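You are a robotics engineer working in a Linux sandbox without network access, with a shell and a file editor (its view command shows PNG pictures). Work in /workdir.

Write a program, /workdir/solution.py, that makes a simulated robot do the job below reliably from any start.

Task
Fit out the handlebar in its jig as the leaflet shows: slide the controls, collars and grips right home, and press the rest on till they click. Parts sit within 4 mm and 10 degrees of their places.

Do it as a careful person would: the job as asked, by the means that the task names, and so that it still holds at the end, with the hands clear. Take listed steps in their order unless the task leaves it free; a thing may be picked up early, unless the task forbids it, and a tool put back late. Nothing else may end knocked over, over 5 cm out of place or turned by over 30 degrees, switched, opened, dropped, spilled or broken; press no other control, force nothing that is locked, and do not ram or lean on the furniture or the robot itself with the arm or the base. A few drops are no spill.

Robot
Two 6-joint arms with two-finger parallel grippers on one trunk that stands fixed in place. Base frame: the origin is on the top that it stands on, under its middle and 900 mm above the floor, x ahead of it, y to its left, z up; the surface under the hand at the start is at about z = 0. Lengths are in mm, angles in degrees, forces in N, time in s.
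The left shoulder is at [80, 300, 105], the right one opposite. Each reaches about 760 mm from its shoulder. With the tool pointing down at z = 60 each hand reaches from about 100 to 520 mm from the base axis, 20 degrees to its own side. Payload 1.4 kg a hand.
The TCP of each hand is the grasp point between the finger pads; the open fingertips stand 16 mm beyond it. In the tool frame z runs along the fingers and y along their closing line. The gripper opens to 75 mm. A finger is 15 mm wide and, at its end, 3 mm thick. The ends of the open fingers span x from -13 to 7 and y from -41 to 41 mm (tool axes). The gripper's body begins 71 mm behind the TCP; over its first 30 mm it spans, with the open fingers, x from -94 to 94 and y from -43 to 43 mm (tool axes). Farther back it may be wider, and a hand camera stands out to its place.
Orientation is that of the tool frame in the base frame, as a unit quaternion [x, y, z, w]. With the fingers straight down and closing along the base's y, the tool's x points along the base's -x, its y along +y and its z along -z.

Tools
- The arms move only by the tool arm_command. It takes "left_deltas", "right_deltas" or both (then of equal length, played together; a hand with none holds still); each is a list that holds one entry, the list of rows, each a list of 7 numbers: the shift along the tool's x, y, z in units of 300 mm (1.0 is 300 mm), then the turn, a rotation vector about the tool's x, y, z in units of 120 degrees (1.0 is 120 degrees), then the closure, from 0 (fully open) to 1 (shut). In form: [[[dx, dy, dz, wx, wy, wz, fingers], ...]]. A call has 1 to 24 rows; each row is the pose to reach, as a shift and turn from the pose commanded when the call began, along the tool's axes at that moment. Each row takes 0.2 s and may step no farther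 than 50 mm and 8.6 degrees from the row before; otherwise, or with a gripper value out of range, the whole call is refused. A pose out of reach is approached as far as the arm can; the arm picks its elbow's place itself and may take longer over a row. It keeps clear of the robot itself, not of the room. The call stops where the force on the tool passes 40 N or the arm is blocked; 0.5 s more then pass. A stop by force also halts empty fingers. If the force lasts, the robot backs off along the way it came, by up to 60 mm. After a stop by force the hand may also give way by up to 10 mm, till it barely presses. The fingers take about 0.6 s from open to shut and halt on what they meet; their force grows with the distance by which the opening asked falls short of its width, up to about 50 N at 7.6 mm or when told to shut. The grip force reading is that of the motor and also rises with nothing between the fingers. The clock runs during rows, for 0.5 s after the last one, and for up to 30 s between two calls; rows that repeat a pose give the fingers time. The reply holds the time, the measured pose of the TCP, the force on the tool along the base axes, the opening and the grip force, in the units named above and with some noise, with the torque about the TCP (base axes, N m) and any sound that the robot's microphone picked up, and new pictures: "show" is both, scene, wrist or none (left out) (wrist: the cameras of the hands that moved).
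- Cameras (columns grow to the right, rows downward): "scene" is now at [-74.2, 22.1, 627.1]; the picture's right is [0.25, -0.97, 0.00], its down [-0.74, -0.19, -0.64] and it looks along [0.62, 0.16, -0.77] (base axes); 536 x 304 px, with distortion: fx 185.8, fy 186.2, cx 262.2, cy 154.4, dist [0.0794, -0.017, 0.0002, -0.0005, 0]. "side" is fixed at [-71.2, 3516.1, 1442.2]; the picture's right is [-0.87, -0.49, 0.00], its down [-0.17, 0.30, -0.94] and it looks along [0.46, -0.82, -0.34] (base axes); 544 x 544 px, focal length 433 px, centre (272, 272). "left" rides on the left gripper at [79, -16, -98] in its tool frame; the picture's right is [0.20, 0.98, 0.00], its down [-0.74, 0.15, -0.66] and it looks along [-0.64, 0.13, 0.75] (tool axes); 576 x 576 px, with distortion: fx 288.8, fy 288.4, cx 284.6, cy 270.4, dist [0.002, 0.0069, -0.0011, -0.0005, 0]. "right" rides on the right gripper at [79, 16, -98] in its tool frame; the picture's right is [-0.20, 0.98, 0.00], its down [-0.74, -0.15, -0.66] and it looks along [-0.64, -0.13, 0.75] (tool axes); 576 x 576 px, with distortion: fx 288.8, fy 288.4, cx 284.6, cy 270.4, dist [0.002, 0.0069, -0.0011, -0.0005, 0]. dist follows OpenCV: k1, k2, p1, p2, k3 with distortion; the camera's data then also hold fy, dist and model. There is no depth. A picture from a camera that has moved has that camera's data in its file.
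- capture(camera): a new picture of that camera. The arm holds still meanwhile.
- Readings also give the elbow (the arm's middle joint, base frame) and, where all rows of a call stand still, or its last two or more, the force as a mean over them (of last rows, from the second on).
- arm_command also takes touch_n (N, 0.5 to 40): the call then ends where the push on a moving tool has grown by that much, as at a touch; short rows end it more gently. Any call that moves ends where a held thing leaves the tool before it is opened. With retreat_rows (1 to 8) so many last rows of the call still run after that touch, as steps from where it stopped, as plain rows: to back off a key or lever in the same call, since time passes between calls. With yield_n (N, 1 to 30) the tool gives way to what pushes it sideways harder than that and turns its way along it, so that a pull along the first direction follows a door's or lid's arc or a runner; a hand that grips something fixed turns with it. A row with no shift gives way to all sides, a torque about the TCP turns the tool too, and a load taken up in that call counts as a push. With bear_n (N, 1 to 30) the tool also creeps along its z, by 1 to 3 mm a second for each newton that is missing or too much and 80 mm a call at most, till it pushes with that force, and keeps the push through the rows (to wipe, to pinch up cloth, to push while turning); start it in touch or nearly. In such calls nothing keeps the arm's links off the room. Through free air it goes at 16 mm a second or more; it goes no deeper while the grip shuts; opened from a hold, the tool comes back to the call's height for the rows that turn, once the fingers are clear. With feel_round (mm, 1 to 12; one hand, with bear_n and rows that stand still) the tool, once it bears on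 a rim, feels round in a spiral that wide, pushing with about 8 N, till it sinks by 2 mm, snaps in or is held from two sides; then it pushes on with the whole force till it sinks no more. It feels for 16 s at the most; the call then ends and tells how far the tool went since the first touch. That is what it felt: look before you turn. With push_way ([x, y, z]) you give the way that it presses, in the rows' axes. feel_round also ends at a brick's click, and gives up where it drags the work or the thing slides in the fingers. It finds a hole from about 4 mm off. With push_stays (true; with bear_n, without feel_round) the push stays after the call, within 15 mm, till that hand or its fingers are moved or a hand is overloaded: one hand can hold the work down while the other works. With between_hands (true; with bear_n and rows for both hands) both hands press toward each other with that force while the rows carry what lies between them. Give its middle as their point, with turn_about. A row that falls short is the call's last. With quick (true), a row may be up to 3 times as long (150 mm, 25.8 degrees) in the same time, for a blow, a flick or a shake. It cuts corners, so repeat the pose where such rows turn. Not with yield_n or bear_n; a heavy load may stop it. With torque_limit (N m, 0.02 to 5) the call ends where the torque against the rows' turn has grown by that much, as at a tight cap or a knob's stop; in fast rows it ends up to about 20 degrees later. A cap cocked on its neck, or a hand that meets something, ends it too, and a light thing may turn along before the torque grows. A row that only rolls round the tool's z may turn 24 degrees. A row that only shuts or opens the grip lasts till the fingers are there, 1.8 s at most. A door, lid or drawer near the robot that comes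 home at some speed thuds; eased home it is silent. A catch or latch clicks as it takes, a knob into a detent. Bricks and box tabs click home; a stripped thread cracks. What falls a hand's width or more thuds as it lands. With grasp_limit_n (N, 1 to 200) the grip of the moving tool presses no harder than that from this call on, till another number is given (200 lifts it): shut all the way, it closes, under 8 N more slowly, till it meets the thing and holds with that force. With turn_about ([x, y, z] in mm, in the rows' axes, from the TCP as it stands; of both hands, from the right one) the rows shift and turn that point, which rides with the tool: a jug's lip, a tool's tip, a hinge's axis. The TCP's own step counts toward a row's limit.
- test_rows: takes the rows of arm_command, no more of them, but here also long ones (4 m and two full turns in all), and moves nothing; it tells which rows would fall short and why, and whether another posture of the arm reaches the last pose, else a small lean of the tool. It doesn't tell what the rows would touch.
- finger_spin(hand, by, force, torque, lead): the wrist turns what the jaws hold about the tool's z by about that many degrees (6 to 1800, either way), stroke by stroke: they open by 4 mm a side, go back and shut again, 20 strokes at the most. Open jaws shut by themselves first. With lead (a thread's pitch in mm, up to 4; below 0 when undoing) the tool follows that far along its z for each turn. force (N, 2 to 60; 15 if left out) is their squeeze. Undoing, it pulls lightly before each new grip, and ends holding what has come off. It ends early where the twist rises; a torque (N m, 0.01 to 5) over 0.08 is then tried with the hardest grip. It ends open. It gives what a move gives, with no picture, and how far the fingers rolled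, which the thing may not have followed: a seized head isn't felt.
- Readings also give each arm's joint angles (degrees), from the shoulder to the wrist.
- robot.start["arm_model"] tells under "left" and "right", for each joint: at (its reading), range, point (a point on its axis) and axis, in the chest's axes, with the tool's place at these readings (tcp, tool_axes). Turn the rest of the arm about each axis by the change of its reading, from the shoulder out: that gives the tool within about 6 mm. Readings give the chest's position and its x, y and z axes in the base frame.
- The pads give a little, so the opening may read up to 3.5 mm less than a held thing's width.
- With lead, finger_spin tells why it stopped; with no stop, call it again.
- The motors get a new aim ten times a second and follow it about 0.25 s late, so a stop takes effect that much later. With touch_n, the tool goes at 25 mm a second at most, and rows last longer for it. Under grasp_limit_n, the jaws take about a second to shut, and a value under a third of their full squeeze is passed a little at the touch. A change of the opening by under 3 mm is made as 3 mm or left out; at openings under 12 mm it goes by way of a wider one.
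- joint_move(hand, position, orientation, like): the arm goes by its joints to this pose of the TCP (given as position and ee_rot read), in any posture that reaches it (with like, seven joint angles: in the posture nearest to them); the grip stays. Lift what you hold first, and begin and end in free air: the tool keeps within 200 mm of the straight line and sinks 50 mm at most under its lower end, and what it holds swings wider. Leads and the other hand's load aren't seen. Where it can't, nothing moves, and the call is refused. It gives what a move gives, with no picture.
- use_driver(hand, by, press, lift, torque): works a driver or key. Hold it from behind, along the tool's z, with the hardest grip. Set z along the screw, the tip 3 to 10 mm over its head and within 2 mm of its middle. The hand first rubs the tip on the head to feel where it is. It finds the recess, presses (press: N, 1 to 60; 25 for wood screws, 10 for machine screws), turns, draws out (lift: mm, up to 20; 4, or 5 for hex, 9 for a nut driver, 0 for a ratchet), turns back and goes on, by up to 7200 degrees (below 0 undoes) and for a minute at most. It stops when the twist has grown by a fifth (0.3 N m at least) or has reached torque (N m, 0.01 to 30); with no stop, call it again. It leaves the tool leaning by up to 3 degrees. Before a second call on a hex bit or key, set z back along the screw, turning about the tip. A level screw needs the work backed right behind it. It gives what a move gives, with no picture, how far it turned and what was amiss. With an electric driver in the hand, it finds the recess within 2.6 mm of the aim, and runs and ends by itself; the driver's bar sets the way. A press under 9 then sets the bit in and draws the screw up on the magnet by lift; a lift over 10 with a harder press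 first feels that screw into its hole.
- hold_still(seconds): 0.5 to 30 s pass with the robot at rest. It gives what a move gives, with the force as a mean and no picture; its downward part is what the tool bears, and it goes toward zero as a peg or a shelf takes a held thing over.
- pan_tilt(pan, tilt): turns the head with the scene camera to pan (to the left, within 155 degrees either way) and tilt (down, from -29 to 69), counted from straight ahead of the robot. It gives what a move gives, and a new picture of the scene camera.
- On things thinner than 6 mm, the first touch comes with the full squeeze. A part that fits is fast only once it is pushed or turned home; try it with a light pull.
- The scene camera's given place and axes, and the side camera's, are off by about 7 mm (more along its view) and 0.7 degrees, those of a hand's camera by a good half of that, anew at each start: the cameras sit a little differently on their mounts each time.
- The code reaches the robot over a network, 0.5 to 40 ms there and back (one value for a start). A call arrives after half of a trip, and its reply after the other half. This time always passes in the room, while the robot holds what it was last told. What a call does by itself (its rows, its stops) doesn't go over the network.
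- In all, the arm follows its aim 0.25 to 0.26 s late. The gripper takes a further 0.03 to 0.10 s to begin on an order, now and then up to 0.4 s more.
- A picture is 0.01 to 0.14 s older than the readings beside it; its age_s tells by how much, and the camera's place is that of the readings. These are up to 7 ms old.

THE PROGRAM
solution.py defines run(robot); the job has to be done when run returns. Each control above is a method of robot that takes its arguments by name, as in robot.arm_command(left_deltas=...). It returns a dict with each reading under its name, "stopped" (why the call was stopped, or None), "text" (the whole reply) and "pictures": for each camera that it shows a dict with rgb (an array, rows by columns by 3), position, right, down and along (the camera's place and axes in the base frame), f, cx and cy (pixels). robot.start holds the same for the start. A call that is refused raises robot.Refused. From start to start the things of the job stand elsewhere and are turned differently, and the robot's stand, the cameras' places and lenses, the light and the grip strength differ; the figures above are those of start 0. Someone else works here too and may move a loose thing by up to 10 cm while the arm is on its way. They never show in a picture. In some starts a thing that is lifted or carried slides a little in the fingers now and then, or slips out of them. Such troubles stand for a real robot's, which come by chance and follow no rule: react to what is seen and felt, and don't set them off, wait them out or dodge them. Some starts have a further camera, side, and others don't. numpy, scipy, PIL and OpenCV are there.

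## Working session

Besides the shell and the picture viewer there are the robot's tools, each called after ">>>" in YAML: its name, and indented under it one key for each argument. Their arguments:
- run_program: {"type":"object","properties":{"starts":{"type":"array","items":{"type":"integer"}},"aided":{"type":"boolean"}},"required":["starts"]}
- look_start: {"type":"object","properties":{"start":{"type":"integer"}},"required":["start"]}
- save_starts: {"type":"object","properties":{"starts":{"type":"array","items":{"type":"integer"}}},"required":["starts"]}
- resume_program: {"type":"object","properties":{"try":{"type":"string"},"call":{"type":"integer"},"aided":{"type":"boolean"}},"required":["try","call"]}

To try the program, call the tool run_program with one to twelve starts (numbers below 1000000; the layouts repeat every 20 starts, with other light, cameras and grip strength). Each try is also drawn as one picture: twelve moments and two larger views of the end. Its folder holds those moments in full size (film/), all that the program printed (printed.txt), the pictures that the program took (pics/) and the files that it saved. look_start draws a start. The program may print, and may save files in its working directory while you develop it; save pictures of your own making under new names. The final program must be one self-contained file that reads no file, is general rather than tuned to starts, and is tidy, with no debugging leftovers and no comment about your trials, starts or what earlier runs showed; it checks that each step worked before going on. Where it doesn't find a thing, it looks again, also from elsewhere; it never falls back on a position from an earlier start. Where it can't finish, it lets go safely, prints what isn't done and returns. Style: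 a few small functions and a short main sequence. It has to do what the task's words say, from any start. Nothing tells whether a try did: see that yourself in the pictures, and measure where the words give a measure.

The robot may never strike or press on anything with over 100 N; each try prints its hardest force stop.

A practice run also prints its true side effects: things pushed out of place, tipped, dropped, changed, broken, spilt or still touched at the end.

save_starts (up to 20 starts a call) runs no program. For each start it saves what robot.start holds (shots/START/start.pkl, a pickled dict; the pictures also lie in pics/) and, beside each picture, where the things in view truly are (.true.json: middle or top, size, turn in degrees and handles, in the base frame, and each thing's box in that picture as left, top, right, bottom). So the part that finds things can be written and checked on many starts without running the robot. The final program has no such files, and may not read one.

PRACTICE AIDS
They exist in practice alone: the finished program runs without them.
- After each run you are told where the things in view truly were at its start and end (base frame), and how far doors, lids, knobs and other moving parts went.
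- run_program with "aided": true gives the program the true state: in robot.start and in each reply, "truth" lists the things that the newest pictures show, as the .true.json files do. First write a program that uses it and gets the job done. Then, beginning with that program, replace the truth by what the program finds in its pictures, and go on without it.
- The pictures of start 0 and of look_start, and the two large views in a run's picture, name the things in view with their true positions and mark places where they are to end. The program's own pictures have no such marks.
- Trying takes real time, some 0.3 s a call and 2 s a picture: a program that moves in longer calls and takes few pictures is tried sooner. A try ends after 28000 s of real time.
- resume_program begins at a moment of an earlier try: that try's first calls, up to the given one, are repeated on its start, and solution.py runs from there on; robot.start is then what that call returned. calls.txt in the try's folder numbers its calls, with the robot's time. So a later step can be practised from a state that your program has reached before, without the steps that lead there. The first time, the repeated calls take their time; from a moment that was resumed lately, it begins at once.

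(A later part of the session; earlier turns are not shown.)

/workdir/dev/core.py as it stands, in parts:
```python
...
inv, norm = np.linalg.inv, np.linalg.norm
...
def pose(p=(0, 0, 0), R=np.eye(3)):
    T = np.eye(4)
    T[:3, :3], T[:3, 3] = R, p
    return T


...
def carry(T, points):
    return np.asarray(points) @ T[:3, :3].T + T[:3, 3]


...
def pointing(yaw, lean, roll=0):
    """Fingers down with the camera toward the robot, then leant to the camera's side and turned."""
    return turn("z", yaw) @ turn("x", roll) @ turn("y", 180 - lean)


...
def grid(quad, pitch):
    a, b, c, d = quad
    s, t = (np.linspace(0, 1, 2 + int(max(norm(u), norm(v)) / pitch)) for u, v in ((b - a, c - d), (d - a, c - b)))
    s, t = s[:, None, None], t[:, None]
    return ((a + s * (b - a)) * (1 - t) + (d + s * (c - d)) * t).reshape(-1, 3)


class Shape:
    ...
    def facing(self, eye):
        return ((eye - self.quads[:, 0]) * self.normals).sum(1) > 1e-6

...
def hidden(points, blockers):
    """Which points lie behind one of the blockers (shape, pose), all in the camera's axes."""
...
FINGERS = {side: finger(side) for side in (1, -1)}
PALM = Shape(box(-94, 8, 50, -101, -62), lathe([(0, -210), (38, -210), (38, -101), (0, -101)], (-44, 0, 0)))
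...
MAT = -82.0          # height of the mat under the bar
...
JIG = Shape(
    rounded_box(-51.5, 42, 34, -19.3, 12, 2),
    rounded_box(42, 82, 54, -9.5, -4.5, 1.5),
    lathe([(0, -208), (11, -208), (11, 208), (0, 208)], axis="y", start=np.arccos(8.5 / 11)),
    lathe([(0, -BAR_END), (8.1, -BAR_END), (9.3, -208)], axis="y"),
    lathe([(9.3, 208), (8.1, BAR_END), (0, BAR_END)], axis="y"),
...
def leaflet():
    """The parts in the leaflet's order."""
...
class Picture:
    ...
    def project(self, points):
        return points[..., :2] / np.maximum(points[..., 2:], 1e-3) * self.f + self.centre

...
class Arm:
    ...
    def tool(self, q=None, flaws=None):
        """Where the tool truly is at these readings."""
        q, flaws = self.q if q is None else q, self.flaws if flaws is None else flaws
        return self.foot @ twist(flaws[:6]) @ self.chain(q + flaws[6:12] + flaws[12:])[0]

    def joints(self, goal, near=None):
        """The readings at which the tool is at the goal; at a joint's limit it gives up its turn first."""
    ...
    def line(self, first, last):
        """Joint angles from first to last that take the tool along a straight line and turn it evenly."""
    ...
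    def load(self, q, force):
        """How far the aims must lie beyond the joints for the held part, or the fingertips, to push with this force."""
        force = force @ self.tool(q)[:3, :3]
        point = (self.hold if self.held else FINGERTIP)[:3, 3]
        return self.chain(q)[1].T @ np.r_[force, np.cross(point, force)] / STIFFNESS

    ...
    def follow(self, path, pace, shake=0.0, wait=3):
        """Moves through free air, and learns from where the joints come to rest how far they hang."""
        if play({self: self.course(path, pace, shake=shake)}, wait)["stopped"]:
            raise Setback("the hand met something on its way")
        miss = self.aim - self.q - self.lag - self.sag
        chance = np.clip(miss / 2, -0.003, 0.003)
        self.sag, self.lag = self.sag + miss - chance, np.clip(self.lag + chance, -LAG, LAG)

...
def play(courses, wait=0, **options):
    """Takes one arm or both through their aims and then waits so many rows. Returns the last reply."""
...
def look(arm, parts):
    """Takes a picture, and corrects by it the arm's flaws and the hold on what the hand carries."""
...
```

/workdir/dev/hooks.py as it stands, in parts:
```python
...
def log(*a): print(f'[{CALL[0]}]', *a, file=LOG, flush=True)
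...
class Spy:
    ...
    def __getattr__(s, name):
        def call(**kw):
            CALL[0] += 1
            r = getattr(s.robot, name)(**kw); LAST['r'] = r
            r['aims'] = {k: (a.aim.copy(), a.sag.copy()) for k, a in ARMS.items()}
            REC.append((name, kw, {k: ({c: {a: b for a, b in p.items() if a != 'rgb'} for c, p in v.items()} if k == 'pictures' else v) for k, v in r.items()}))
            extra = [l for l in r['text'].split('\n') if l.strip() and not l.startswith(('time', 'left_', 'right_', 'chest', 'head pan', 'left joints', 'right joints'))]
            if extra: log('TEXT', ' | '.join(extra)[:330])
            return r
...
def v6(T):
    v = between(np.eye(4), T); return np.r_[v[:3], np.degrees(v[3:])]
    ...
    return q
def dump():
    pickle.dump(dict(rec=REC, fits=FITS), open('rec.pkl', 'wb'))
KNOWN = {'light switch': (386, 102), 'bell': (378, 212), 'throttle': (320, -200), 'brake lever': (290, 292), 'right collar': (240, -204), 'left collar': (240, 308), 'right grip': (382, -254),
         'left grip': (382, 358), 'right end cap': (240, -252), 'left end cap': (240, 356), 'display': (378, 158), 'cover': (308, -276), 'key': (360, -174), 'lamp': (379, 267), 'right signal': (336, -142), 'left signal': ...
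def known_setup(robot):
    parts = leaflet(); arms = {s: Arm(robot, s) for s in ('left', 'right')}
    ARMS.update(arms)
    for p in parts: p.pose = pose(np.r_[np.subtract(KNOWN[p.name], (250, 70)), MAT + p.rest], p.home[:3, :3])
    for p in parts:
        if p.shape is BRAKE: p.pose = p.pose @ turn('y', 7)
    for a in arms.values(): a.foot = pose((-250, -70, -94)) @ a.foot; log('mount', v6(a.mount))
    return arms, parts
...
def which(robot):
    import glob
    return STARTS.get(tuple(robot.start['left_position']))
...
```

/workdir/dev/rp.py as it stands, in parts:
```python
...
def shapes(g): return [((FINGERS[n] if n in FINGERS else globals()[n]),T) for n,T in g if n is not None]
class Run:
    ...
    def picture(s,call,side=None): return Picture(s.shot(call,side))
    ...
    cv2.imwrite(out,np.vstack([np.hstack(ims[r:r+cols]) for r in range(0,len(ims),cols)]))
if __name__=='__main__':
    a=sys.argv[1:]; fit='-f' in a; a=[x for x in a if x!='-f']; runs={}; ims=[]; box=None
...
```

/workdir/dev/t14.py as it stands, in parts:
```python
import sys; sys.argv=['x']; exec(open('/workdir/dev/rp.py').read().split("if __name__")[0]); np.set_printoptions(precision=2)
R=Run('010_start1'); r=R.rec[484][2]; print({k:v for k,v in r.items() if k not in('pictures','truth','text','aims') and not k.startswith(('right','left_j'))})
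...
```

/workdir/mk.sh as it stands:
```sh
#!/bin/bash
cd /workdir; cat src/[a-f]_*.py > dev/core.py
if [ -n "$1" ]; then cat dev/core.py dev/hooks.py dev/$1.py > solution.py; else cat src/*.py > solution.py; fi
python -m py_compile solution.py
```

```bash
cd /workdir && python - <<'E'
s=open('dev/hooks.py').read()
s=s.replace("r = getattr(s.robot, name)(**kw); LAST['r'] = r","t = time.time(); r = getattr(s.robot, name)(**kw); LAST['r'] = r; r['wall'] = (t, time.time())")
open('dev/hooks.py','w').write(s)
E
cat > dev/e4.py <<'E'
def experiment(robot):
    arms, parts = known_setup(robot); log('start', which(robot))
    for arm in arms.values():
        o = arm.outward
        for x, y, z, yaw, lean in [(230, 300*o, 190, 0, 20), (220, 170*o, 205, -10*o, 22), (215, 50*o, 205, -20*o, 25), (225, 240*o, 175, -75*o, 30), (230, 330*o, 175, -35*o, 22)]:
            T = pose((x - 250, y - 70, z - 94)) @ pointing(yaw, lean)
            arm.follow(arm.line(arm.q, arm.joints(T)), pace=35)
            before = arm.tool(); pic = look(arm, parts)
            log('survey', arm.side, round(pic.jig_quality, 2), v6(inv(before) @ arm.tool()), 'foot', arm.flaws[:3], np.degrees(arm.flaws[3:12]))
    base = {a: a.aim.copy() for a in arms.values()}
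    for sign in (1, -1, 1, -1):
        play({a: list(np.linspace(a.aim, base[a] + sign * np.radians(2.2) * np.array([1, -1, 1, -1, 1, 1]), 5)[1:]) for a in arms.values()}, wait=4)
        for a in arms.values(): log('band', a.side, np.round(np.degrees(a.aim - a.q) * 10), np.degrees(a.q))
E
./mk.sh e4
```

```text
(no output)
```

>>> run_program:
  starts: [4,6,7,8,9,10,11,12,13,14,15,16]

```text
start 4: the program ran to its end; ended at 43 s after 24 calls; force stops 0; side effects: none; picture: runs/011_start4/film.png
truly, at the start (base frame, mm): brass bell middle [374.0, 212.0, 42.0], turned -90.0 degrees; hand brake lever middle [309.0, 340.0, 33.0], turned -90.0 degrees; light switch middle [381.0, 102.0, 35.0], turned -90.0 degrees; thumb throttle middle [310.0, -200.0, 33.0], turned -90.0 degrees; grip collar middle [240.0, 308.0, 28.0], turned 162.0 degrees; ribbed grip middle [382.0, 358.0, 28.0], turned 180.0 degrees; grip collar middle [240.0, -204.0, 28.0], turned -5.0 degrees; ribbed grip middle [382.0, -254.0, 28.0], turned -180.0 degrees; bar end cap middle [240.0, 356.0, 28.0], turned 174.0 degrees; bar end cap middle [240.0, -252.0, 28.0], turned 174.0 degrees; speed display middle [378.0, 158.0, 19.0], turned -90.0 degrees; display cover middle [308.0, -276.0, 21.0], turned -90.0 degrees; power key middle [360.0, -174.0, 20.0], turned -90.0 degrees; front lamp middle [379.0, 267.0, 32.0], turned -90.0 degrees; turn signal middle [336.0, -142.0, 24.0], turned -90.0 degrees; turn signal middle [388.0, -142.0, 24.0], turned -90.0 degrees
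truly, at the end (base frame, mm): brass bell middle [374.0, 212.0, 42.0], turned -90.0 degrees; hand brake lever middle [309.0, 340.0, 33.0], turned -90.0 degrees; light switch middle [381.0, 102.0, 35.0], turned -90.0 degrees; thumb throttle middle [310.0, -200.0, 33.0], turned -90.0 degrees; grip collar middle [240.0, 308.0, 28.0], turned 162.0 degrees; ribbed grip middle [382.0, 358.0, 28.0], turned 180.0 degrees; grip collar middle [240.0, -204.0, 28.0], turned -5.0 degrees; ribbed grip middle [382.0, -254.0, 28.0], turned -180.0 degrees; bar end cap middle [240.0, 356.0, 28.0], turned 174.0 degrees; bar end cap middle [240.0, -252.0, 28.0], turned 174.0 degrees; speed display middle [378.0, 158.0, 19.0], turned -90.0 degrees; display cover middle [308.0, -276.0, 21.0], turned -90.0 degrees; power key middle [360.0, -174.0, 20.0], turned -90.0 degrees; front lamp middle [379.0, 267.0, 32.0], turned -90.0 degrees; turn signal middle [336.0, -142.0, 24.0], turned -90.0 degrees; turn signal middle [388.0, -142.0, 24.0], turned -90.0 degrees

start 6: the program ran to its end; ended at 43 s after 24 calls; force stops 0; side effects: none; picture: runs/011_start6/film.png
truly, at the start (base frame, mm): brass bell middle [374.0, 212.0, 42.0], turned -90.0 degrees; hand brake lever middle [309.0, 340.0, 33.0], turned -90.0 degrees; light switch middle [381.0, 102.0, 35.0], turned -90.0 degrees; thumb throttle middle [310.0, -200.0, 33.0], turned -90.0 degrees; grip collar middle [240.0, 308.0, 28.0], turned 162.0 degrees; ribbed grip middle [382.0, 358.0, 28.0], turned 180.0 degrees; ribbed grip middle [382.0, -254.0, 28.0], turned -180.0 degrees; bar end cap middle [240.0, 356.0, 28.0], turned 174.0 degrees; speed display middle [378.0, 158.0, 19.0], turned -90.0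 degrees; display cover middle [308.0, -276.0, 21.0], turned -90.0 degrees; power key middle [360.0, -174.0, 20.0], turned -90.0 degrees; front lamp middle [379.0, 267.0, 32.0], turned -90.0 degrees; turn signal middle [336.0, -142.0, 24.0], turned -90.0 degrees; turn signal middle [388.0, -142.0, 24.0], turned -90.0 degrees; crimp press sliding table middle [540.0, -360.0, 38.0], slid to 120.0 (shut 0.0, open 120.0); wheel hub middle [320.0, -470.0, 19.0], turned 0.0 degrees
truly, at the end (base frame, mm): brass bell middle [374.0, 212.0, 42.0], turned -90.0 degrees; hand brake lever middle [309.0, 340.0, 33.0], turned -90.0 degrees; light switch middle [381.0, 102.0, 35.0], turned -90.0 degrees; thumb throttle middle [310.0, -200.0, 33.0], turned -90.0 degrees; grip collar middle [240.0, 308.0, 28.0], turned 162.0 degrees; ribbed grip middle [382.0, 358.0, 28.0], turned 180.0 degrees; grip collar middle [240.0, -204.0, 28.0], turned -5.0 degrees; ribbed grip middle [382.0, -254.0, 28.0], turned -180.0 degrees; bar end cap middle [240.0, 356.0, 28.0], turned 174.0 degrees; bar end cap middle [240.0, -252.0, 28.0], turned 174.0 degrees; speed display middle [378.0, 158.0, 19.0], turned -90.0 degrees; display cover middle [308.0, -276.0, 21.0], turned -90.0 degrees; power key middle [360.0, -174.0, 20.0], turned -90.0 degrees; front lamp middle [379.0, 267.0, 32.0], turned -90.0 degrees; turn signal middle [336.0, -142.0, 24.0], turned -90.0 degrees; turn signal middle [388.0, -142.0, 24.0], turned -90.0 degrees
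truly, parts that move: crimp press sliding table slides from 0 (shut) to 120 (open) mm: 120 at the start, 120 to 120 on the way, 120 at the end; wheel hub bearing slides from 0 (shut) to 7 (open) mm: 0 at the start, 0 to 0 on the way, 0 at the end

start 7: the program ran to its end; ended at 43 s after 24 calls; force stops 0; side effects: none; picture: runs/011_start7/film.png
truly, at the start (base frame, mm): brass bell middle [374.0, 212.0, 42.0], turned -90.0 degrees; hand brake lever middle [309.0, 340.0, 33.0], turned -90.0 degrees; light switch middle [381.0, 102.0, 35.0], turned -90.0 degrees; thumb throttle middle [310.0, -200.0, 33.0], turned -90.0 degrees; grip collar middle [240.0, 308.0, 28.0], turned 162.0 degrees; ribbed grip middle [382.0, 358.0, 28.0], turned 180.0 degrees; ribbed grip middle [382.0, -254.0, 28.0], turned -180.0 degrees; bar end cap middle [240.0, 356.0, 28.0], turned 174.0 degrees; speed display middle [378.0, 158.0, 19.0], turned -90.0 degrees; display cover middle [308.0, -276.0, 21.0], turned -90.0 degrees; power key middle [360.0, -174.0, 20.0], turned -90.0 degrees; front lamp middle [379.0, 267.0, 32.0], turned -90.0 degrees; turn signal middle [336.0, -142.0, 24.0], turned -90.0 degrees; turn signal middle [388.0, -142.0, 24.0], turned -90.0 degrees; crimp press sliding table middle [540.0, -360.0, 38.0], slid to 120.0 (shut 0.0, open 120.0); wheel hub middle [320.0, -470.0, 19.0], turned 0.0 degrees
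truly, at the end (base frame, mm): brass bell middle [374.0, 212.0, 42.0], turned -90.0 degrees; hand brake lever middle [309.0, 340.0, 33.0], turned -90.0 degrees; light switch middle [381.0, 102.0, 35.0], turned -90.0 degrees; thumb throttle middle [310.0, -200.0, 33.0], turned -90.0 degrees; grip collar middle [240.0, 308.0, 28.0], turned 162.0 degrees; ribbed grip middle [382.0, 358.0, 28.0], turned 180.0 degrees; grip collar middle [240.0, -204.0, 28.0], turned -5.0 degrees; ribbed grip middle [382.0, -254.0, 28.0], turned -180.0 degrees; bar end cap middle [240.0, 356.0, 28.0], turned 174.0 degrees; bar end cap middle [240.0, -252.0, 28.0], turned 174.0 degrees; speed display middle [378.0, 158.0, 19.0], turned -90.0 degrees; display cover middle [308.0, -276.0, 21.0], turned -90.0 degrees; power key middle [360.0, -174.0, 20.0], turned -90.0 degrees; front lamp middle [379.0, 267.0, 32.0], turned -90.0 degrees; turn signal middle [336.0, -142.0, 24.0], turned -90.0 degrees; turn signal middle [388.0, -142.0, 24.0], turned -90.0 degrees
truly, parts that move: crimp press sliding table slides from 0 (shut) to 120 (open) mm: 120 at the start, 120 to 120 on the way, 120 at the end; wheel hub bearing slides from 0 (shut) to 7 (open) mm: 0 at the start, 0 to 0 on the way, 0 at the end

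start 8: the program ran to its end; ended at 43 s after 24 calls; force stops 0; side effects: none; picture: runs/011_start8/film.png
truly, at the start (base frame, mm): brass bell middle [374.0, 212.0, 42.0], turned -90.0 degrees; hand brake lever middle [309.0, 340.0, 33.0], turned -90.0 degrees; light switch middle [381.0, 102.0, 35.0], turned -90.0 degrees; thumb throttle middle [310.0, -200.0, 33.0], turned -90.0 degrees; grip collar middle [240.0, 308.0, 28.0], turned 162.0 degrees; ribbed grip middle [382.0, 358.0, 28.0], turned 180.0 degrees; ribbed grip middle [382.0, -254.0, 28.0], turned -180.0 degrees; bar end cap middle [240.0, 356.0, 28.0], turned 174.0 degrees; speed display middle [378.0, 158.0, 19.0], turned -90.0 degrees; display cover middle [308.0, -276.0, 21.0], turned -90.0 degrees; power key middle [360.0, -174.0, 20.0], turned -90.0 degrees; front lamp middle [379.0, 267.0, 32.0], turned -90.0 degrees; turn signal middle [336.0, -142.0, 24.0], turned -90.0 degrees; turn signal middle [388.0, -142.0, 24.0], turned -90.0 degrees; crimp press sliding table middle [540.0, -360.0, 38.0], slid to 120.0 (shut 0.0, open 120.0); wheel hub bearing middle [320.0, -470.0, 41.0], slid to 0.0 (shut 0.0, open 7.0)
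truly, at the end (base frame, mm): brass bell middle [374.0, 212.0, 42.0], turned -90.0 degrees; hand brake lever middle [309.0, 340.0, 33.0], turned -90.0 degrees; light switch middle [381.0, 102.0, 35.0], turned -90.0 degrees; thumb throttle middle [310.0, -200.0, 33.0], turned -90.0 degrees; grip collar middle [240.0, 308.0, 28.0], turned 162.0 degrees; ribbed grip middle [382.0, 358.0, 28.0], turned 180.0 degrees; grip collar middle [240.0, -204.0, 28.0], turned -5.0 degrees; ribbed grip middle [382.0, -254.0, 28.0], turned -180.0 degrees; bar end cap middle [240.0, 356.0, 28.0], turned 174.0 degrees; bar end cap middle [240.0, -252.0, 28.0], turned 174.0 degrees; speed display middle [378.0, 158.0, 19.0], turned -90.0 degrees; display cover middle [308.0, -276.0, 21.0], turned -90.0 degrees; power key middle [360.0, -174.0, 20.0], turned -90.0 degrees; front lamp middle [379.0, 267.0, 32.0], turned -90.0 degrees; turn signal middle [336.0, -142.0, 24.0], turned -90.0 degrees; turn signal middle [388.0, -142.0, 24.0], turned -90.0 degrees
truly, parts that move: crimp press sliding table slides from 0 (shut) to 120 (open) mm: 120 at the start, 120 to 120 on the way, 120 at the end; wheel hub bearing slides from 0 (shut) to 7 (open) mm: 0 at the start, 0 to 0 on the way, 0 at the end

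start 9: the program ran to its end; ended at 43 s after 24 calls; force stops 0; side effects: none; picture: runs/011_start9/film.png
truly, at the start (base frame, mm): brass bell middle [374.0, 212.0, 42.0], turned -90.0 degrees; hand brake lever middle [309.0, 340.0, 33.0], turned -90.0 degrees; light switch middle [381.0, 102.0, 35.0], turned -90.0 degrees; thumb throttle middle [310.0, -200.0, 33.0], turned -90.0 degrees; grip collar middle [240.0, 308.0, 28.0], turned 162.0 degrees; ribbed grip middle [382.0, 358.0, 28.0], turned 180.0 degrees; ribbed grip middle [382.0, -254.0, 28.0], turned -180.0 degrees; bar end cap middle [240.0, 356.0, 28.0], turned 174.0 degrees; speed display middle [378.0, 158.0, 19.0], turned -90.0 degrees; display cover middle [308.0, -276.0, 21.0], turned -90.0 degrees; power key middle [360.0, -174.0, 20.0], turned -90.0 degrees; front lamp middle [379.0, 267.0, 32.0], turned -90.0 degrees; turn signal middle [336.0, -142.0, 24.0], turned -90.0 degrees; turn signal middle [388.0, -142.0, 24.0], turned -90.0 degrees; crimp press sliding table middle [540.0, -360.0, 38.0], slid to 120.0 (shut 0.0, open 120.0); wheel hub bearing middle [320.0, -470.0, 41.0], slid to 0.0 (shut 0.0, open 7.0)
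truly, at the end (base frame, mm): brass bell middle [374.0, 212.0, 42.0], turned -90.0 degrees; hand brake lever middle [309.0, 340.0, 33.0], turned -90.0 degrees; light switch middle [381.0, 102.0, 35.0], turned -90.0 degrees; thumb throttle middle [310.0, -200.0, 33.0], turned -90.0 degrees; grip collar middle [240.0, 308.0, 28.0], turned 162.0 degrees; ribbed grip middle [382.0, 358.0, 28.0], turned 180.0 degrees; grip collar middle [240.0, -204.0, 28.0], turned -5.0 degrees; ribbed grip middle [382.0, -254.0, 28.0], turned -180.0 degrees; bar end cap middle [240.0, 356.0, 28.0], turned 174.0 degrees; bar end cap middle [240.0, -252.0, 28.0], turned 174.0 degrees; speed display middle [378.0, 158.0, 19.0], turned -90.0 degrees; display cover middle [308.0, -276.0, 21.0], turned -90.0 degrees; power key middle [360.0, -174.0, 20.0], turned -90.0 degrees; front lamp middle [379.0, 267.0, 32.0], turned -90.0 degrees; turn signal middle [336.0, -142.0, 24.0], turned -90.0 degrees; turn signal middle [388.0, -142.0, 24.0], turned -90.0 degrees
truly, parts that move: crimp press sliding table slides from 0 (shut) to 120 (open) mm: 120 at the start, 120 to 120 on the way, 120 at the end; wheel hub bearing slides from 0 (shut) to 7 (open) mm: 0 at the start, 0 to 0 on the way, 0 at the end

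start 10: the program ran to its end; ended at 44 s after 24 calls; force stops 0; side effects: none; picture: runs/011_start10/film.png
truly, at the start (base frame, mm): brass bell middle [374.0, 212.0, 42.0], turned -90.0 degrees; hand brake lever middle [309.0, 340.0, 33.0], turned -90.0 degrees; light switch middle [381.0, 102.0, 35.0], turned -90.0 degrees; thumb throttle middle [310.0, -200.0, 33.0], turned -90.0 degrees; grip collar middle [240.0, 308.0, 28.0], turned 162.0 degrees; ribbed grip middle [382.0, 358.0, 28.0], turned 180.0 degrees; grip collar middle [240.0, -204.0, 28.0], turned -5.0 degrees; ribbed grip middle [382.0, -254.0, 28.0], turned -180.0 degrees; bar end cap middle [240.0, 356.0, 28.0], turned 174.0 degrees; bar end cap middle [240.0, -252.0, 28.0], turned 174.0 degrees; speed display middle [378.0, 158.0, 19.0], turned -90.0 degrees; display cover middle [308.0, -276.0, 21.0], turned -90.0 degrees; power key middle [360.0, -174.0, 20.0], turned -90.0 degrees; front lamp middle [379.0, 267.0, 32.0], turned -90.0 degrees; turn signal middle [336.0, -142.0, 24.0], turned -90.0 degrees; turn signal middle [388.0, -142.0, 24.0], turned -90.0 degrees
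truly, at the end (base frame, mm): brass bell middle [374.0, 212.0, 42.0], turned -90.0 degrees; hand brake lever middle [309.0, 340.0, 33.0], turned -90.0 degrees; light switch middle [381.0, 102.0, 35.0], turned -90.0 degrees; thumb throttle middle [310.0, -200.0, 33.0], turned -90.0 degrees; grip collar middle [240.0, 308.0, 28.0], turned 162.0 degrees; ribbed grip middle [382.0, 358.0, 28.0], turned 180.0 degrees; grip collar middle [240.0, -204.0, 28.0], turned -5.0 degrees; ribbed grip middle [382.0, -254.0, 28.0], turned -180.0 degrees; bar end cap middle [240.0, 356.0, 28.0], turned 174.0 degrees; bar end cap middle [240.0, -252.0, 28.0], turned 174.0 degrees; speed display middle [378.0, 158.0, 19.0], turned -90.0 degrees; display cover middle [308.0, -276.0, 21.0], turned -90.0 degrees; power key middle [360.0, -174.0, 20.0], turned -90.0 degrees; front lamp middle [379.0, 267.0, 32.0], turned -90.0 degrees; turn signal middle [336.0, -142.0, 24.0], turned -90.0 degrees; turn signal middle [388.0, -142.0, 24.0], turned -90.0 degrees

start 11: the program ran to its end; ended at 44 s after 24 calls; force stops 0; side effects: none; picture: runs/011_start11/film.png
truly, at the start (base frame, mm): brass bell middle [374.0, 212.0, 42.0], turned -90.0 degrees; hand brake lever middle [309.0, 340.0, 33.0], turned -90.0 degrees; light switch middle [381.0, 102.0, 35.0], turned -90.0 degrees; thumb throttle middle [310.0, -200.0, 33.0], turned -90.0 degrees; grip collar middle [240.0, 308.0, 28.0], turned 162.0 degrees; ribbed grip middle [382.0, 358.0, 28.0], turned 180.0 degrees; ribbed grip middle [382.0, -254.0, 28.0], turned -180.0 degrees; bar end cap middle [240.0, 356.0, 28.0], turned 174.0 degrees; speed display middle [378.0, 158.0, 19.0], turned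 -90.0 degrees; display cover middle [308.0, -276.0, 21.0], turned -90.0 degrees; power key middle [360.0, -174.0, 20.0], turned -90.0 degrees; front lamp middle [379.0, 267.0, 32.0], turned -90.0 degrees; turn signal middle [336.0, -142.0, 24.0], turned -90.0 degrees; turn signal middle [388.0, -142.0, 24.0], turned -90.0 degrees; crimp press sliding table middle [540.0, -360.0, 38.0], slid to 120.0 (shut 0.0, open 120.0); wheel hub bearing middle [320.0, -470.0, 41.0], slid to 0.0 (shut 0.0, open 7.0)
truly, at the end (base frame, mm): brass bell middle [374.0, 212.0, 42.0], turned -90.0 degrees; hand brake lever middle [309.0, 340.0, 33.0], turned -90.0 degrees; light switch middle [381.0, 102.0, 35.0], turned -90.0 degrees; thumb throttle middle [310.0, -200.0, 33.0], turned -90.0 degrees; grip collar middle [240.0, 308.0, 28.0], turned 162.0 degrees; ribbed grip middle [382.0, 358.0, 28.0], turned 180.0 degrees; grip collar middle [240.0, -204.0, 28.0], turned -5.0 degrees; ribbed grip middle [382.0, -254.0, 28.0], turned -180.0 degrees; bar end cap middle [240.0, 356.0, 28.0], turned 174.0 degrees; bar end cap middle [240.0, -252.0, 28.0], turned 174.0 degrees; speed display middle [378.0, 158.0, 19.0], turned -90.0 degrees; display cover middle [308.0, -276.0, 21.0], turned -90.0 degrees; power key middle [360.0, -174.0, 20.0], turned -90.0 degrees; front lamp middle [379.0, 267.0, 32.0], turned -90.0 degrees; turn signal middle [336.0, -142.0, 24.0], turned -90.0 degrees; turn signal middle [388.0, -142.0, 24.0], turned -90.0 degrees
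truly, parts that move: crimp press sliding table slides from 0 (shut) to 120 (open) mm: 120 at the start, 120 to 120 on the way, 120 at the end; wheel hub bearing slides from 0 (shut) to 7 (open) mm: 0 at the start, 0 to 0 on the way, 0 at the end

start 12: the program ran to its end; ended at 43 s after 24 calls; force stops 0; side effects: none; picture: runs/011_start12/film.png
truly, at the start (base frame, mm): brass bell middle [374.0, 212.0, 42.0], turned -90.0 degrees; hand brake lever middle [309.0, 340.0, 33.0], turned -90.0 degrees; light switch middle [381.0, 102.0, 35.0], turned -90.0 degrees; thumb throttle middle [310.0, -200.0, 33.0], turned -90.0 degrees; grip collar middle [240.0, 308.0, 28.0], turned 162.0 degrees; ribbed grip middle [382.0, 358.0, 28.0], turned 180.0 degrees; grip collar middle [240.0, -204.0, 28.0], turned -5.0 degrees; ribbed grip middle [382.0, -254.0, 28.0], turned -180.0 degrees; bar end cap middle [240.0, 356.0, 28.0], turned 174.0 degrees; bar end cap middle [240.0, -252.0, 28.0], turned 174.0 degrees; speed display middle [378.0, 158.0, 19.0], turned -90.0 degrees; display cover middle [308.0, -276.0, 21.0], turned -90.0 degrees; power key middle [360.0, -174.0, 20.0], turned -90.0 degrees; front lamp middle [379.0, 267.0, 32.0], turned -90.0 degrees; turn signal middle [336.0, -142.0, 24.0], turned -90.0 degrees; turn signal middle [388.0, -142.0, 24.0], turned -90.0 degrees
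truly, at the end (base frame, mm): brass bell middle [374.0, 212.0, 42.0], turned -90.0 degrees; hand brake lever middle [309.0, 340.0, 33.0], turned -90.0 degrees; light switch middle [381.0, 102.0, 35.0], turned -90.0 degrees; thumb throttle middle [310.0, -200.0, 33.0], turned -90.0 degrees; grip collar middle [240.0, 308.0, 28.0], turned 162.0 degrees; ribbed grip middle [382.0, 358.0, 28.0], turned 180.0 degrees; grip collar middle [240.0, -204.0, 28.0], turned -5.0 degrees; ribbed grip middle [382.0, -254.0, 28.0], turned -180.0 degrees; bar end cap middle [240.0, 356.0, 28.0], turned 174.0 degrees; bar end cap middle [240.0, -252.0, 28.0], turned 174.0 degrees; speed display middle [378.0, 158.0, 19.0], turned -90.0 degrees; display cover middle [308.0, -276.0, 21.0], turned -90.0 degrees; power key middle [360.0, -174.0, 20.0], turned -90.0 degrees; front lamp middle [379.0, 267.0, 32.0], turned -90.0 degrees; turn signal middle [336.0, -142.0, 24.0], turned -90.0 degrees; turn signal middle [388.0, -142.0, 24.0], turned -90.0 degrees

start 13: the program ran to its end; ended at 43 s after 24 calls; force stops 0; side effects: none; picture: runs/011_start13/film.png
truly, at the start (base frame, mm): brass bell middle [374.0, 212.0, 42.0], turned -90.0 degrees; hand brake lever middle [309.0, 340.0, 33.0], turned -90.0 degrees; light switch middle [381.0, 102.0, 35.0], turned -90.0 degrees; thumb throttle middle [310.0, -200.0, 33.0], turned -90.0 degrees; grip collar middle [240.0, 308.0, 28.0], turned 162.0 degrees; ribbed grip middle [382.0, 358.0, 28.0], turned 180.0 degrees; grip collar middle [240.0, -204.0, 28.0], turned -5.0 degrees; ribbed grip middle [382.0, -254.0, 28.0], turned -180.0 degrees; bar end cap middle [240.0, 356.0, 28.0], turned 174.0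 degrees; bar end cap middle [240.0, -252.0, 28.0], turned 174.0 degrees; speed display middle [378.0, 158.0, 19.0], turned -90.0 degrees; display cover middle [308.0, -276.0, 21.0], turned -90.0 degrees; power key middle [360.0, -174.0, 20.0], turned -90.0 degrees; front lamp middle [379.0, 267.0, 32.0], turned -90.0 degrees; turn signal middle [336.0, -142.0, 24.0], turned -90.0 degrees; turn signal middle [388.0, -142.0, 24.0], turned -90.0 degrees
truly, at the end (base frame, mm): brass bell middle [374.0, 212.0, 42.0], turned -90.0 degrees; hand brake lever middle [309.0, 340.0, 33.0], turned -90.0 degrees; light switch middle [381.0, 102.0, 35.0], turned -90.0 degrees; thumb throttle middle [310.0, -200.0, 33.0], turned -90.0 degrees; grip collar middle [240.0, 308.0, 28.0], turned 162.0 degrees; ribbed grip middle [382.0, 358.0, 28.0], turned 180.0 degrees; grip collar middle [240.0, -204.0, 28.0], turned -5.0 degrees; ribbed grip middle [382.0, -254.0, 28.0], turned -180.0 degrees; bar end cap middle [240.0, 356.0, 28.0], turned 174.0 degrees; bar end cap middle [240.0, -252.0, 28.0], turned 174.0 degrees; speed display middle [378.0, 158.0, 19.0], turned -90.0 degrees; display cover middle [308.0, -276.0, 21.0], turned -90.0 degrees; power key middle [360.0, -174.0, 20.0], turned -90.0 degrees; front lamp middle [379.0, 267.0, 32.0], turned -90.0 degrees; turn signal middle [336.0, -142.0, 24.0], turned -90.0 degrees; turn signal middle [388.0, -142.0, 24.0], turned -90.0 degrees

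start 14: the program ran to its end; ended at 44 s after 24 calls; force stops 0; side effects: none; picture: runs/011_start14/film.png
truly, at the start (base frame, mm): brass bell middle [374.0, 212.0, 42.0], turned -90.0 degrees; hand brake lever middle [309.0, 340.0, 33.0], turned -90.0 degrees; light switch middle [381.0, 102.0, 35.0], turned -90.0 degrees; thumb throttle middle [310.0, -200.0, 33.0], turned -90.0 degrees; grip collar middle [240.0, 308.0, 28.0], turned 162.0 degrees; ribbed grip middle [382.0, 358.0, 28.0], turned 180.0 degrees; ribbed grip middle [382.0, -254.0, 28.0], turned -180.0 degrees; bar end cap middle [240.0, 356.0, 28.0], turned 174.0 degrees; speed display middle [378.0, 158.0, 19.0], turned -90.0 degrees; display cover middle [308.0, -276.0, 21.0], turned -90.0 degrees; power key middle [360.0, -174.0, 20.0], turned -90.0 degrees; front lamp middle [379.0, 267.0, 32.0], turned -90.0 degrees; turn signal middle [336.0, -142.0, 24.0], turned -90.0 degrees; turn signal middle [388.0, -142.0, 24.0], turned -90.0 degrees; crimp press sliding table middle [540.0, -360.0, 38.0], slid to 120.0 (shut 0.0, open 120.0); wheel hub middle [320.0, -470.0, 19.0], turned 0.0 degrees
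truly, at the end (base frame, mm): brass bell middle [374.0, 212.0, 42.0], turned -90.0 degrees; hand brake lever middle [309.0, 340.0, 33.0], turned -90.0 degrees; light switch middle [381.0, 102.0, 35.0], turned -90.0 degrees; thumb throttle middle [310.0, -200.0, 33.0], turned -90.0 degrees; grip collar middle [240.0, 308.0, 28.0], turned 162.0 degrees; ribbed grip middle [382.0, 358.0, 28.0], turned 180.0 degrees; grip collar middle [240.0, -204.0, 28.0], turned -5.0 degrees; ribbed grip middle [382.0, -254.0, 28.0], turned -180.0 degrees; bar end cap middle [240.0, 356.0, 28.0], turned 174.0 degrees; bar end cap middle [240.0, -252.0, 28.0], turned 174.0 degrees; speed display middle [378.0, 158.0, 19.0], turned -90.0 degrees; display cover middle [308.0, -276.0, 21.0], turned -90.0 degrees; power key middle [360.0, -174.0, 20.0], turned -90.0 degrees; front lamp middle [379.0, 267.0, 32.0], turned -90.0 degrees; turn signal middle [336.0, -142.0, 24.0], turned -90.0 degrees; turn signal middle [388.0, -142.0, 24.0], turned -90.0 degrees
truly, parts that move: crimp press sliding table slides from 0 (shut) to 120 (open) mm: 120 at the start, 120 to 120 on the way, 120 at the end; wheel hub bearing slides from 0 (shut) to 7 (open) mm: 0 at the start, 0 to 0 on the way, 0 at the end

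start 15: the program ran to its end; ended at 42 s after 24 calls; force stops 0; side effects: none; picture: runs/011_start15/film.png
truly, at the start (base frame, mm): brass bell middle [374.0, 212.0, 42.0], turned -90.0 degrees; hand brake lever middle [309.0, 340.0, 33.0], turned -90.0 degrees; light switch middle [381.0, 102.0, 35.0], turned -90.0 degrees; thumb throttle middle [310.0, -200.0, 33.0], turned -90.0 degrees; grip collar middle [240.0, 308.0, 28.0], turned 162.0 degrees; ribbed grip middle [382.0, 358.0, 28.0], turned 180.0 degrees; grip collar middle [240.0, -204.0, 28.0], turned -5.0 degrees; ribbed grip middle [382.0, -254.0, 28.0], turned -180.0 degrees; bar end cap middle [240.0, 356.0, 28.0], turned 174.0 degrees; bar end cap middle [240.0, -252.0, 28.0], turned 174.0 degrees; speed display middle [378.0, 158.0, 19.0], turned -90.0 degrees; display cover middle [308.0, -276.0, 21.0], turned -90.0 degrees; power key middle [360.0, -174.0, 20.0], turned -90.0 degrees; front lamp middle [379.0, 267.0, 32.0], turned -90.0 degrees; turn signal middle [336.0, -142.0, 24.0], turned -90.0 degrees; turn signal middle [388.0, -142.0, 24.0], turned -90.0 degrees
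truly, at the end (base frame, mm): brass bell middle [374.0, 212.0, 42.0], turned -90.0 degrees; hand brake lever middle [309.0, 340.0, 33.0], turned -90.0 degrees; light switch middle [381.0, 102.0, 35.0], turned -90.0 degrees; thumb throttle middle [310.0, -200.0, 33.0], turned -90.0 degrees; grip collar middle [240.0, 308.0, 28.0], turned 162.0 degrees; ribbed grip middle [382.0, 358.0, 28.0], turned 180.0 degrees; grip collar middle [240.0, -204.0, 28.0], turned -5.0 degrees; ribbed grip middle [382.0, -254.0, 28.0], turned -180.0 degrees; bar end cap middle [240.0, 356.0, 28.0], turned 174.0 degrees; bar end cap middle [240.0, -252.0, 28.0], turned 174.0 degrees; speed display middle [378.0, 158.0, 19.0], turned -90.0 degrees; display cover middle [308.0, -276.0, 21.0], turned -90.0 degrees; power key middle [360.0, -174.0, 20.0], turned -90.0 degrees; front lamp middle [379.0, 267.0, 32.0], turned -90.0 degrees; turn signal middle [336.0, -142.0, 24.0], turned -90.0 degrees; turn signal middle [388.0, -142.0, 24.0], turned -90.0 degrees

start 16: the program ran to its end; ended at 43 s after 24 calls; force stops 0; side effects: none; picture: runs/011_start16/film.png
truly, at the start (base frame, mm): brass bell middle [374.0, 212.0, 42.0], turned -90.0 degrees; hand brake lever middle [309.0, 340.0, 33.0], turned -90.0 degrees; light switch middle [381.0, 102.0, 35.0], turned -90.0 degrees; thumb throttle middle [310.0, -200.0, 33.0], turned -90.0 degrees; grip collar middle [240.0, 308.0, 28.0], turned 162.0 degrees; ribbed grip middle [382.0, 358.0, 28.0], turned 180.0 degrees; ribbed grip middle [382.0, -254.0, 28.0], turned -180.0 degrees; bar end cap middle [240.0, 356.0, 28.0], turned 174.0 degrees; speed display middle [378.0, 158.0, 19.0], turned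 -90.0 degrees; display cover middle [308.0, -276.0, 21.0], turned -90.0 degrees; power key middle [360.0, -174.0, 20.0], turned -90.0 degrees; front lamp middle [379.0, 267.0, 32.0], turned -90.0 degrees; turn signal middle [336.0, -142.0, 24.0], turned -90.0 degrees; turn signal middle [388.0, -142.0, 24.0], turned -90.0 degrees; crimp press sliding table middle [540.0, -360.0, 38.0], slid to 120.0 (shut 0.0, open 120.0); wheel hub middle [320.0, -470.0, 19.0], turned 0.0 degrees
truly, at the end (base frame, mm): brass bell middle [374.0, 212.0, 42.0], turned -90.0 degrees; hand brake lever middle [309.0, 340.0, 33.0], turned -90.0 degrees; light switch middle [381.0, 102.0, 35.0], turned -90.0 degrees; thumb throttle middle [310.0, -200.0, 33.0], turned -90.0 degrees; grip collar middle [240.0, 308.0, 28.0], turned 162.0 degrees; ribbed grip middle [382.0, 358.0, 28.0], turned 180.0 degrees; grip collar middle [240.0, -204.0, 28.0], turned -5.0 degrees; ribbed grip middle [382.0, -254.0, 28.0], turned -180.0 degrees; bar end cap middle [240.0, 356.0, 28.0], turned 174.0 degrees; bar end cap middle [240.0, -252.0, 28.0], turned 174.0 degrees; speed display middle [378.0, 158.0, 19.0], turned -90.0 degrees; display cover middle [308.0, -276.0, 21.0], turned -90.0 degrees; power key middle [360.0, -174.0, 20.0], turned -90.0 degrees; front lamp middle [379.0, 267.0, 32.0], turned -90.0 degrees; turn signal middle [336.0, -142.0, 24.0], turned -90.0 degrees; turn signal middle [388.0, -142.0, 24.0], turned -90.0 degrees
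truly, parts that move: crimp press sliding table slides from 0 (shut) to 120 (open) mm: 120 at the start, 120 to 120 on the way, 120 at the end; wheel hub bearing slides from 0 (shut) to 7 (open) mm: 0 at the start, 0 to 0 on the way, 0 at the end
```

```bash
cd /workdir
python - <<'E'
import pickle,numpy as np,re
t00=None
for n in [4,6,7,8,9,10,11,12,13,14,15,16]:
    d=pickle.load(open(f'runs/011_start{n}/rec.pkl','rb'))['rec']
    w=np.array([r['wall'] for _,_,r in d]); t00=t00 or w[0,0]
    pic=np.array([bool(r.get('pictures')) for _,_,r in d]); tt=np.diff([0]+[r['time'] for _,_,r in d]); dt=w[:,1]-w[:,0]
    print(n,'begin %.0f end %.0f'%(w[0,0]-t00,w[-1,1]-t00),'pic call med %.1f'%np.median(dt[pic]),'move wall/sim %.2f'%(dt[~pic].sum()/tt[~pic].sum()),'cpu gap %.1f'%(w[1:,0]-w[:-1,1]).sum())
for n in [4,6,7,8,9,10,11,12,13,14,15,16]:
    L=open(f'runs/011_start{n}/log.txt').read().split('\n')
    out=[]
    for side in('left','right'):
        b=np.array([[float(x) for x in re.findall(r'-?\d+\.\d*',l)][:6] for l in L if 'band '+side in l])
        out+=[np.round((b[[2]].mean(0)-b[[1,3]].mean(0))/2).astype(int),np.round((b[[2]].mean(0)+b[[1,3]].mean(0))/2).astype(int)]
    print(n,*out,[l.split()[3] for l in L if 'survey' in l])
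print([l for l in L if 'band' in l][-2:])
E
```

```text
4 begin 0 end 45 pic call med 1.7 move wall/sim 0.78 cpu gap 1.6
6 begin 28 end 71 pic call med 1.5 move wall/sim 0.78 cpu gap 1.3
7 begin 26 end 70 pic call med 1.5 move wall/sim 0.79 cpu gap 1.5
8 begin 23 end 67 pic call med 1.5 move wall/sim 0.80 cpu gap 1.5
9 begin -20 end 25 pic call med 1.6 move wall/sim 0.79 cpu gap 1.5
10 begin 1 end 47 pic call med 1.7 move wall/sim 0.78 cpu gap 1.6
11 begin -20 end 25 pic call med 1.6 move wall/sim 0.80 cpu gap 1.5
12 begin -20 end 24 pic call med 1.6 move wall/sim 0.79 cpu gap 1.4
13 begin -20 end 24 pic call med 1.6 move wall/sim 0.80 cpu gap 1.5
14 begin 1 end 49 pic call med 1.8 move wall/sim 0.83 cpu gap 1.6
15 begin 1 end 47 pic call med 1.7 move wall/sim 0.79 cpu gap 1.6
16 begin 26 end 68 pic call med 1.4 move wall/sim 0.74 cpu gap 1.2
4 [ 4 -4 10 -8  8  6] [ 1  0 -2  0 -1  2] [ 4 -4 10 -9 10 10] [ 0  0 -2  0 -2 -2] ['0.8', '0.76', '0.73', '0.81', '0.79', '0.78', '0.83', '0.77', '0.67', '0.76']
6 [ 6 -4 10 -8  8  7] [ 1  1 -4  0  0  2] [ 4 -4 11 -8  7  5] [ 0  0 -3  0  0  0] ['0.92', '0.79', '0.73', '0.79', '0.76', '0.71', '0.74', '0.7', '0.62', '0.62']
7 [ 5 -5 10 -9  7  7] [ 0  0 -1  0 -1 -2] [ 4 -5 10 -8  8  7] [-2  0  0 -2 -3 -3] ['0.85', '0.76', '0.74', '0.78', '0.77', '0.7', '0.77', '0.72', '0.66', '0.72']
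8 [ 6 -5  9 -7  9  6] [ 1  0 -1 -1 -2  0] [ 4 -4 10 -7  8  6] [ 0  0  0  0 -2  0] ['0.88', '0.79', '0.79', '0.82', '0.76', '0.73', '0.82', '0.71', '0.66', '0.7']
9 [ 5 -5 10 -8  8 10] [ 1  0 -1 -2 -1  2] [ 6 -4 11 -9  8  9] [ 0 -1  0 -2 -1  1] ['0.69', '0.73', '0.74', '0.78', '0.68', '0.63', '0.8', '0.71', '0.65', '0.71']
10 [ 7 -5 11 -9 10 10] [ 1  0 -1 -1  0  2] [ 4 -4 11 -7  8  6] [ 0 -1 -1 -1 -1 -2] ['0.71', '0.76', '0.69', '0.78', '0.77', '0.69', '0.83', '0.68', '0.57', '0.61']
11 [ 6 -5 10 -9 10  8] [ 2  1 -4  1 -2  0] [ 5 -5 10 -8  9  9] [-1  0 -2  0 -2  0] ['0.93', '0.78', '0.74', '0.81', '0.77', '0.49', '0.75', '0.77', '0.67', '0.73']
12 [ 6 -6 12 -9 10  8] [ 3 -4  0 -1  0  3] [ 5 -4  9 -7  7  6] [ 0  0 -1 -1 -1  0] ['0.85', '0.73', '0.71', '0.78', '0.72', '0.88', '0.82', '0.72', '0.6', '0.69']
13 [ 4 -4  9 -8  9  8] [ 1 -1 -4  1 -1  1] [ 6 -5 10 -8 10 11] [-1 -2  0  0 -3 -1] ['0.64', '0.73', '0.75', '0.76', '0.71', '0.7', '0.78', '0.73', '0.65', '0.75']
14 [  6  -4  10 -10  10  10] [ 2  0 -2  0 -1  0] [ 4 -4 10 -8  8  8] [ 0  1 -2  0 -2  0] ['0.77', '0.67', '0.68', '0.68', '0.65', '0.89', '0.78', '0.75', '0.62', '0.64']
15 [  4  -7  12 -10   7   8] [ 2 -1 -1  0 -1  1] [ 6 -4 12 -9  8  9] [ 2  0  0 -2 -2  0] ['0.91', '0.77', '0.78', '0.82', '0.75', '0.8', '0.75', '0.7', '0.66', '0.69']
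16 [ 4 -4 10 -8  7  8] [ 2 -1 -2 -1  1  2] [ 4 -4 10 -7  8  7] [ 0  1 -2  1 -2  0] ['0.77', '0.78', '0.77', '0.68', '0.64', '0.93', '0.83', '0.81', '0.69', '0.68']
['[24] band left [ -1.   3. -12.   7.  -6.  -5.] [-15.4 -22.2 110.6  80.8  73.3 -42.9]', '[24] band right [ -6.   7. -13.   9. -11.  -8.] [-15.6 -23.2 110.6  81.1  75.2 -46.7]']
```

```bash
cd /workdir && cat > dev/t15.py <<'E'
import sys; sys.argv=['x']; exec(open('/workdir/dev/rp.py').read().split("if __name__")[0])
exec([l for l in open('dev/hooks.py').read().split('def known_setup')[0].split('def dump')[1].split('\n',2)[2:]][0])
parts=leaflet()
for p in parts: p.pose = pose(np.r_[np.subtract(KNOWN[p.name], (250, 70)), MAT + p.rest], p.home[:3, :3])
D={}
for n in [4,6,7,8,9,10,11,12,13,14,15,16]:
    R=Run(f'011_start{n}')
    for f in R.fits:
        if f['call'] in (2,4,14,18):
            P=R.picture(f['call']); W=f['out'][0]; hand=[o for o in shapes(f['others']) if o[0] is PALM or o[0] in FINGERS.values()]
            hsv=cv2.cvtColor(cv2.GaussianBlur(P.rgb,(0,0),1).astype(np.float32)/255,cv2.COLOR_RGB2HSV)
            allb=hand+[(JIG,W)]+[(p.shape,W@p.pose) for p in parts]
            def samp(name,pts):
                pts=pts[~hidden(pts,allb)]; uv=P.project(pts); ok=((uv>3)&(uv<572)).all(1)&(pts[:,2]>30)
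                if ok.sum()>15: D.setdefault(name,[]).append(np.percentile(((hsv[uv[ok,1].round().astype(int),uv[ok,0].round().astype(int)]+[60,0,0])%[360,9,9]-[60,0,0]),[25,50,75],axis=0))
            for p in parts:
                q=p.shape.quads[p.shape.coloured&p.shape.facing(inv(W@p.pose)[:3,3])]
                samp(p.name.replace('left ','').replace('right ',''),carry(W@p.pose,np.concatenate([grid(x,2) for x in q])))
            samp('block',carry(W,[(x,y,12) for x in range(-48,40,4) for y in (-29,29)]))
            samp('bar',carry(W,[(0,y,8.5) for y in range(-200,200,4) if abs(y)>60]))
            samp('gold',carry(W,[(x,y,12.2) for x in range(1,12) for y in (-6,-2,2,6)]))
            samp('mat',carry(W,[(x,y,MAT) for x in range(-20,120,10) for y in range(-180,180,10) if x<20 or -170<y<-50]))
for k,v in D.items():
    v=np.array(v)*[1,100,100]; print(f'{k:13s}',len(v),*[f"| {c} {np.percentile(v[:,0,i],10):4.0f} [{v[:,1,i].min():4.0f} {np.median(v[:,1,i]):4.0f} {v[:,1,i].max():4.0f}] {np.percentile(v[:,2,i],90):4.0f}" for i,c in enumerate('HSV')])
E
python dev/t15.py; python dev/rp.py /tmp/a.png 0.6 6 $(for n in 4 6 7 8 9 10 11 12 13 14 15 16; do echo 011_start$n:4 :14; done)
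```

```text
light switch  48 | H  188 [ 194  212  218]  218 | S   12 [  10   49   74]   83 | V   32 [  30   51   80]   79
bell          40 | H   39 [  34   42  171]   54 | S   20 [   6   59   73]   77 | V   45 [  47   65   94]   86
brake lever   24 | H   60 [  51  185  208]  205 | S    3 [   4   26   51]   63 | V   13 [   9   22   45]   56
collar        48 | H  121 [ 103  140  150]  153 | S   25 [  19   71   86]   93 | V   27 [  25   40   55]   55
grip          65 | H   24 [  22   29  161]   52 | S   15 [  13   64   79]   89 | V   21 [  35   53   84]   82
end cap       50 | H    0 [  -1    4  240]    9 | S   34 [   2   89   99]  100 | V   29 [  29   39   55]   61
display       36 | H  119 [  96  134  190]  142 | S   24 [   3   50   62]   62 | V   53 [  56   77   93]   90
lamp          24 | H   39 [  66  182  210]  214 | S    7 [  10   31   56]   85 | V    3 [   4   11   24]   27
bar           48 | H   25 [   0   94  264]  219 | S    0 [   0    4   11]   11 | V   72 [  69   91  100]  100
mat           48 | H  178 [ 167  195  207]  204 | S   15 [  12   24   35]   36 | V   24 [  42   62   76]   78
key           32 | H  129 [ 125  137  167]  159 | S   33 [  14   56   64]   66 | V   38 [  46   69   96]   96
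signal        72 | H   34 [  33   39  192]   52 | S   29 [  23   51   77]   81 | V   53 [  42   83   97]   99
block         18 | H   39 [ -20  204  219]  219 | S    2 [   1    6   18]   16 | V   43 [  36   50   62]   58
gold          24 | H   30 [  10   40   50]   53 | S    7 [   4   30   51]   49 | V   37 [  32   60   83]   72
throttle      24 | H    1 [   0    4    7]    7 | S   55 [  67   84   93]   96 | V   40 [  40   58   78]   83
cover         24 | H   16 [  17   19   22]   24 | S   48 [  53   61   72]   85 | V   36 [  65   77   94]   99
```

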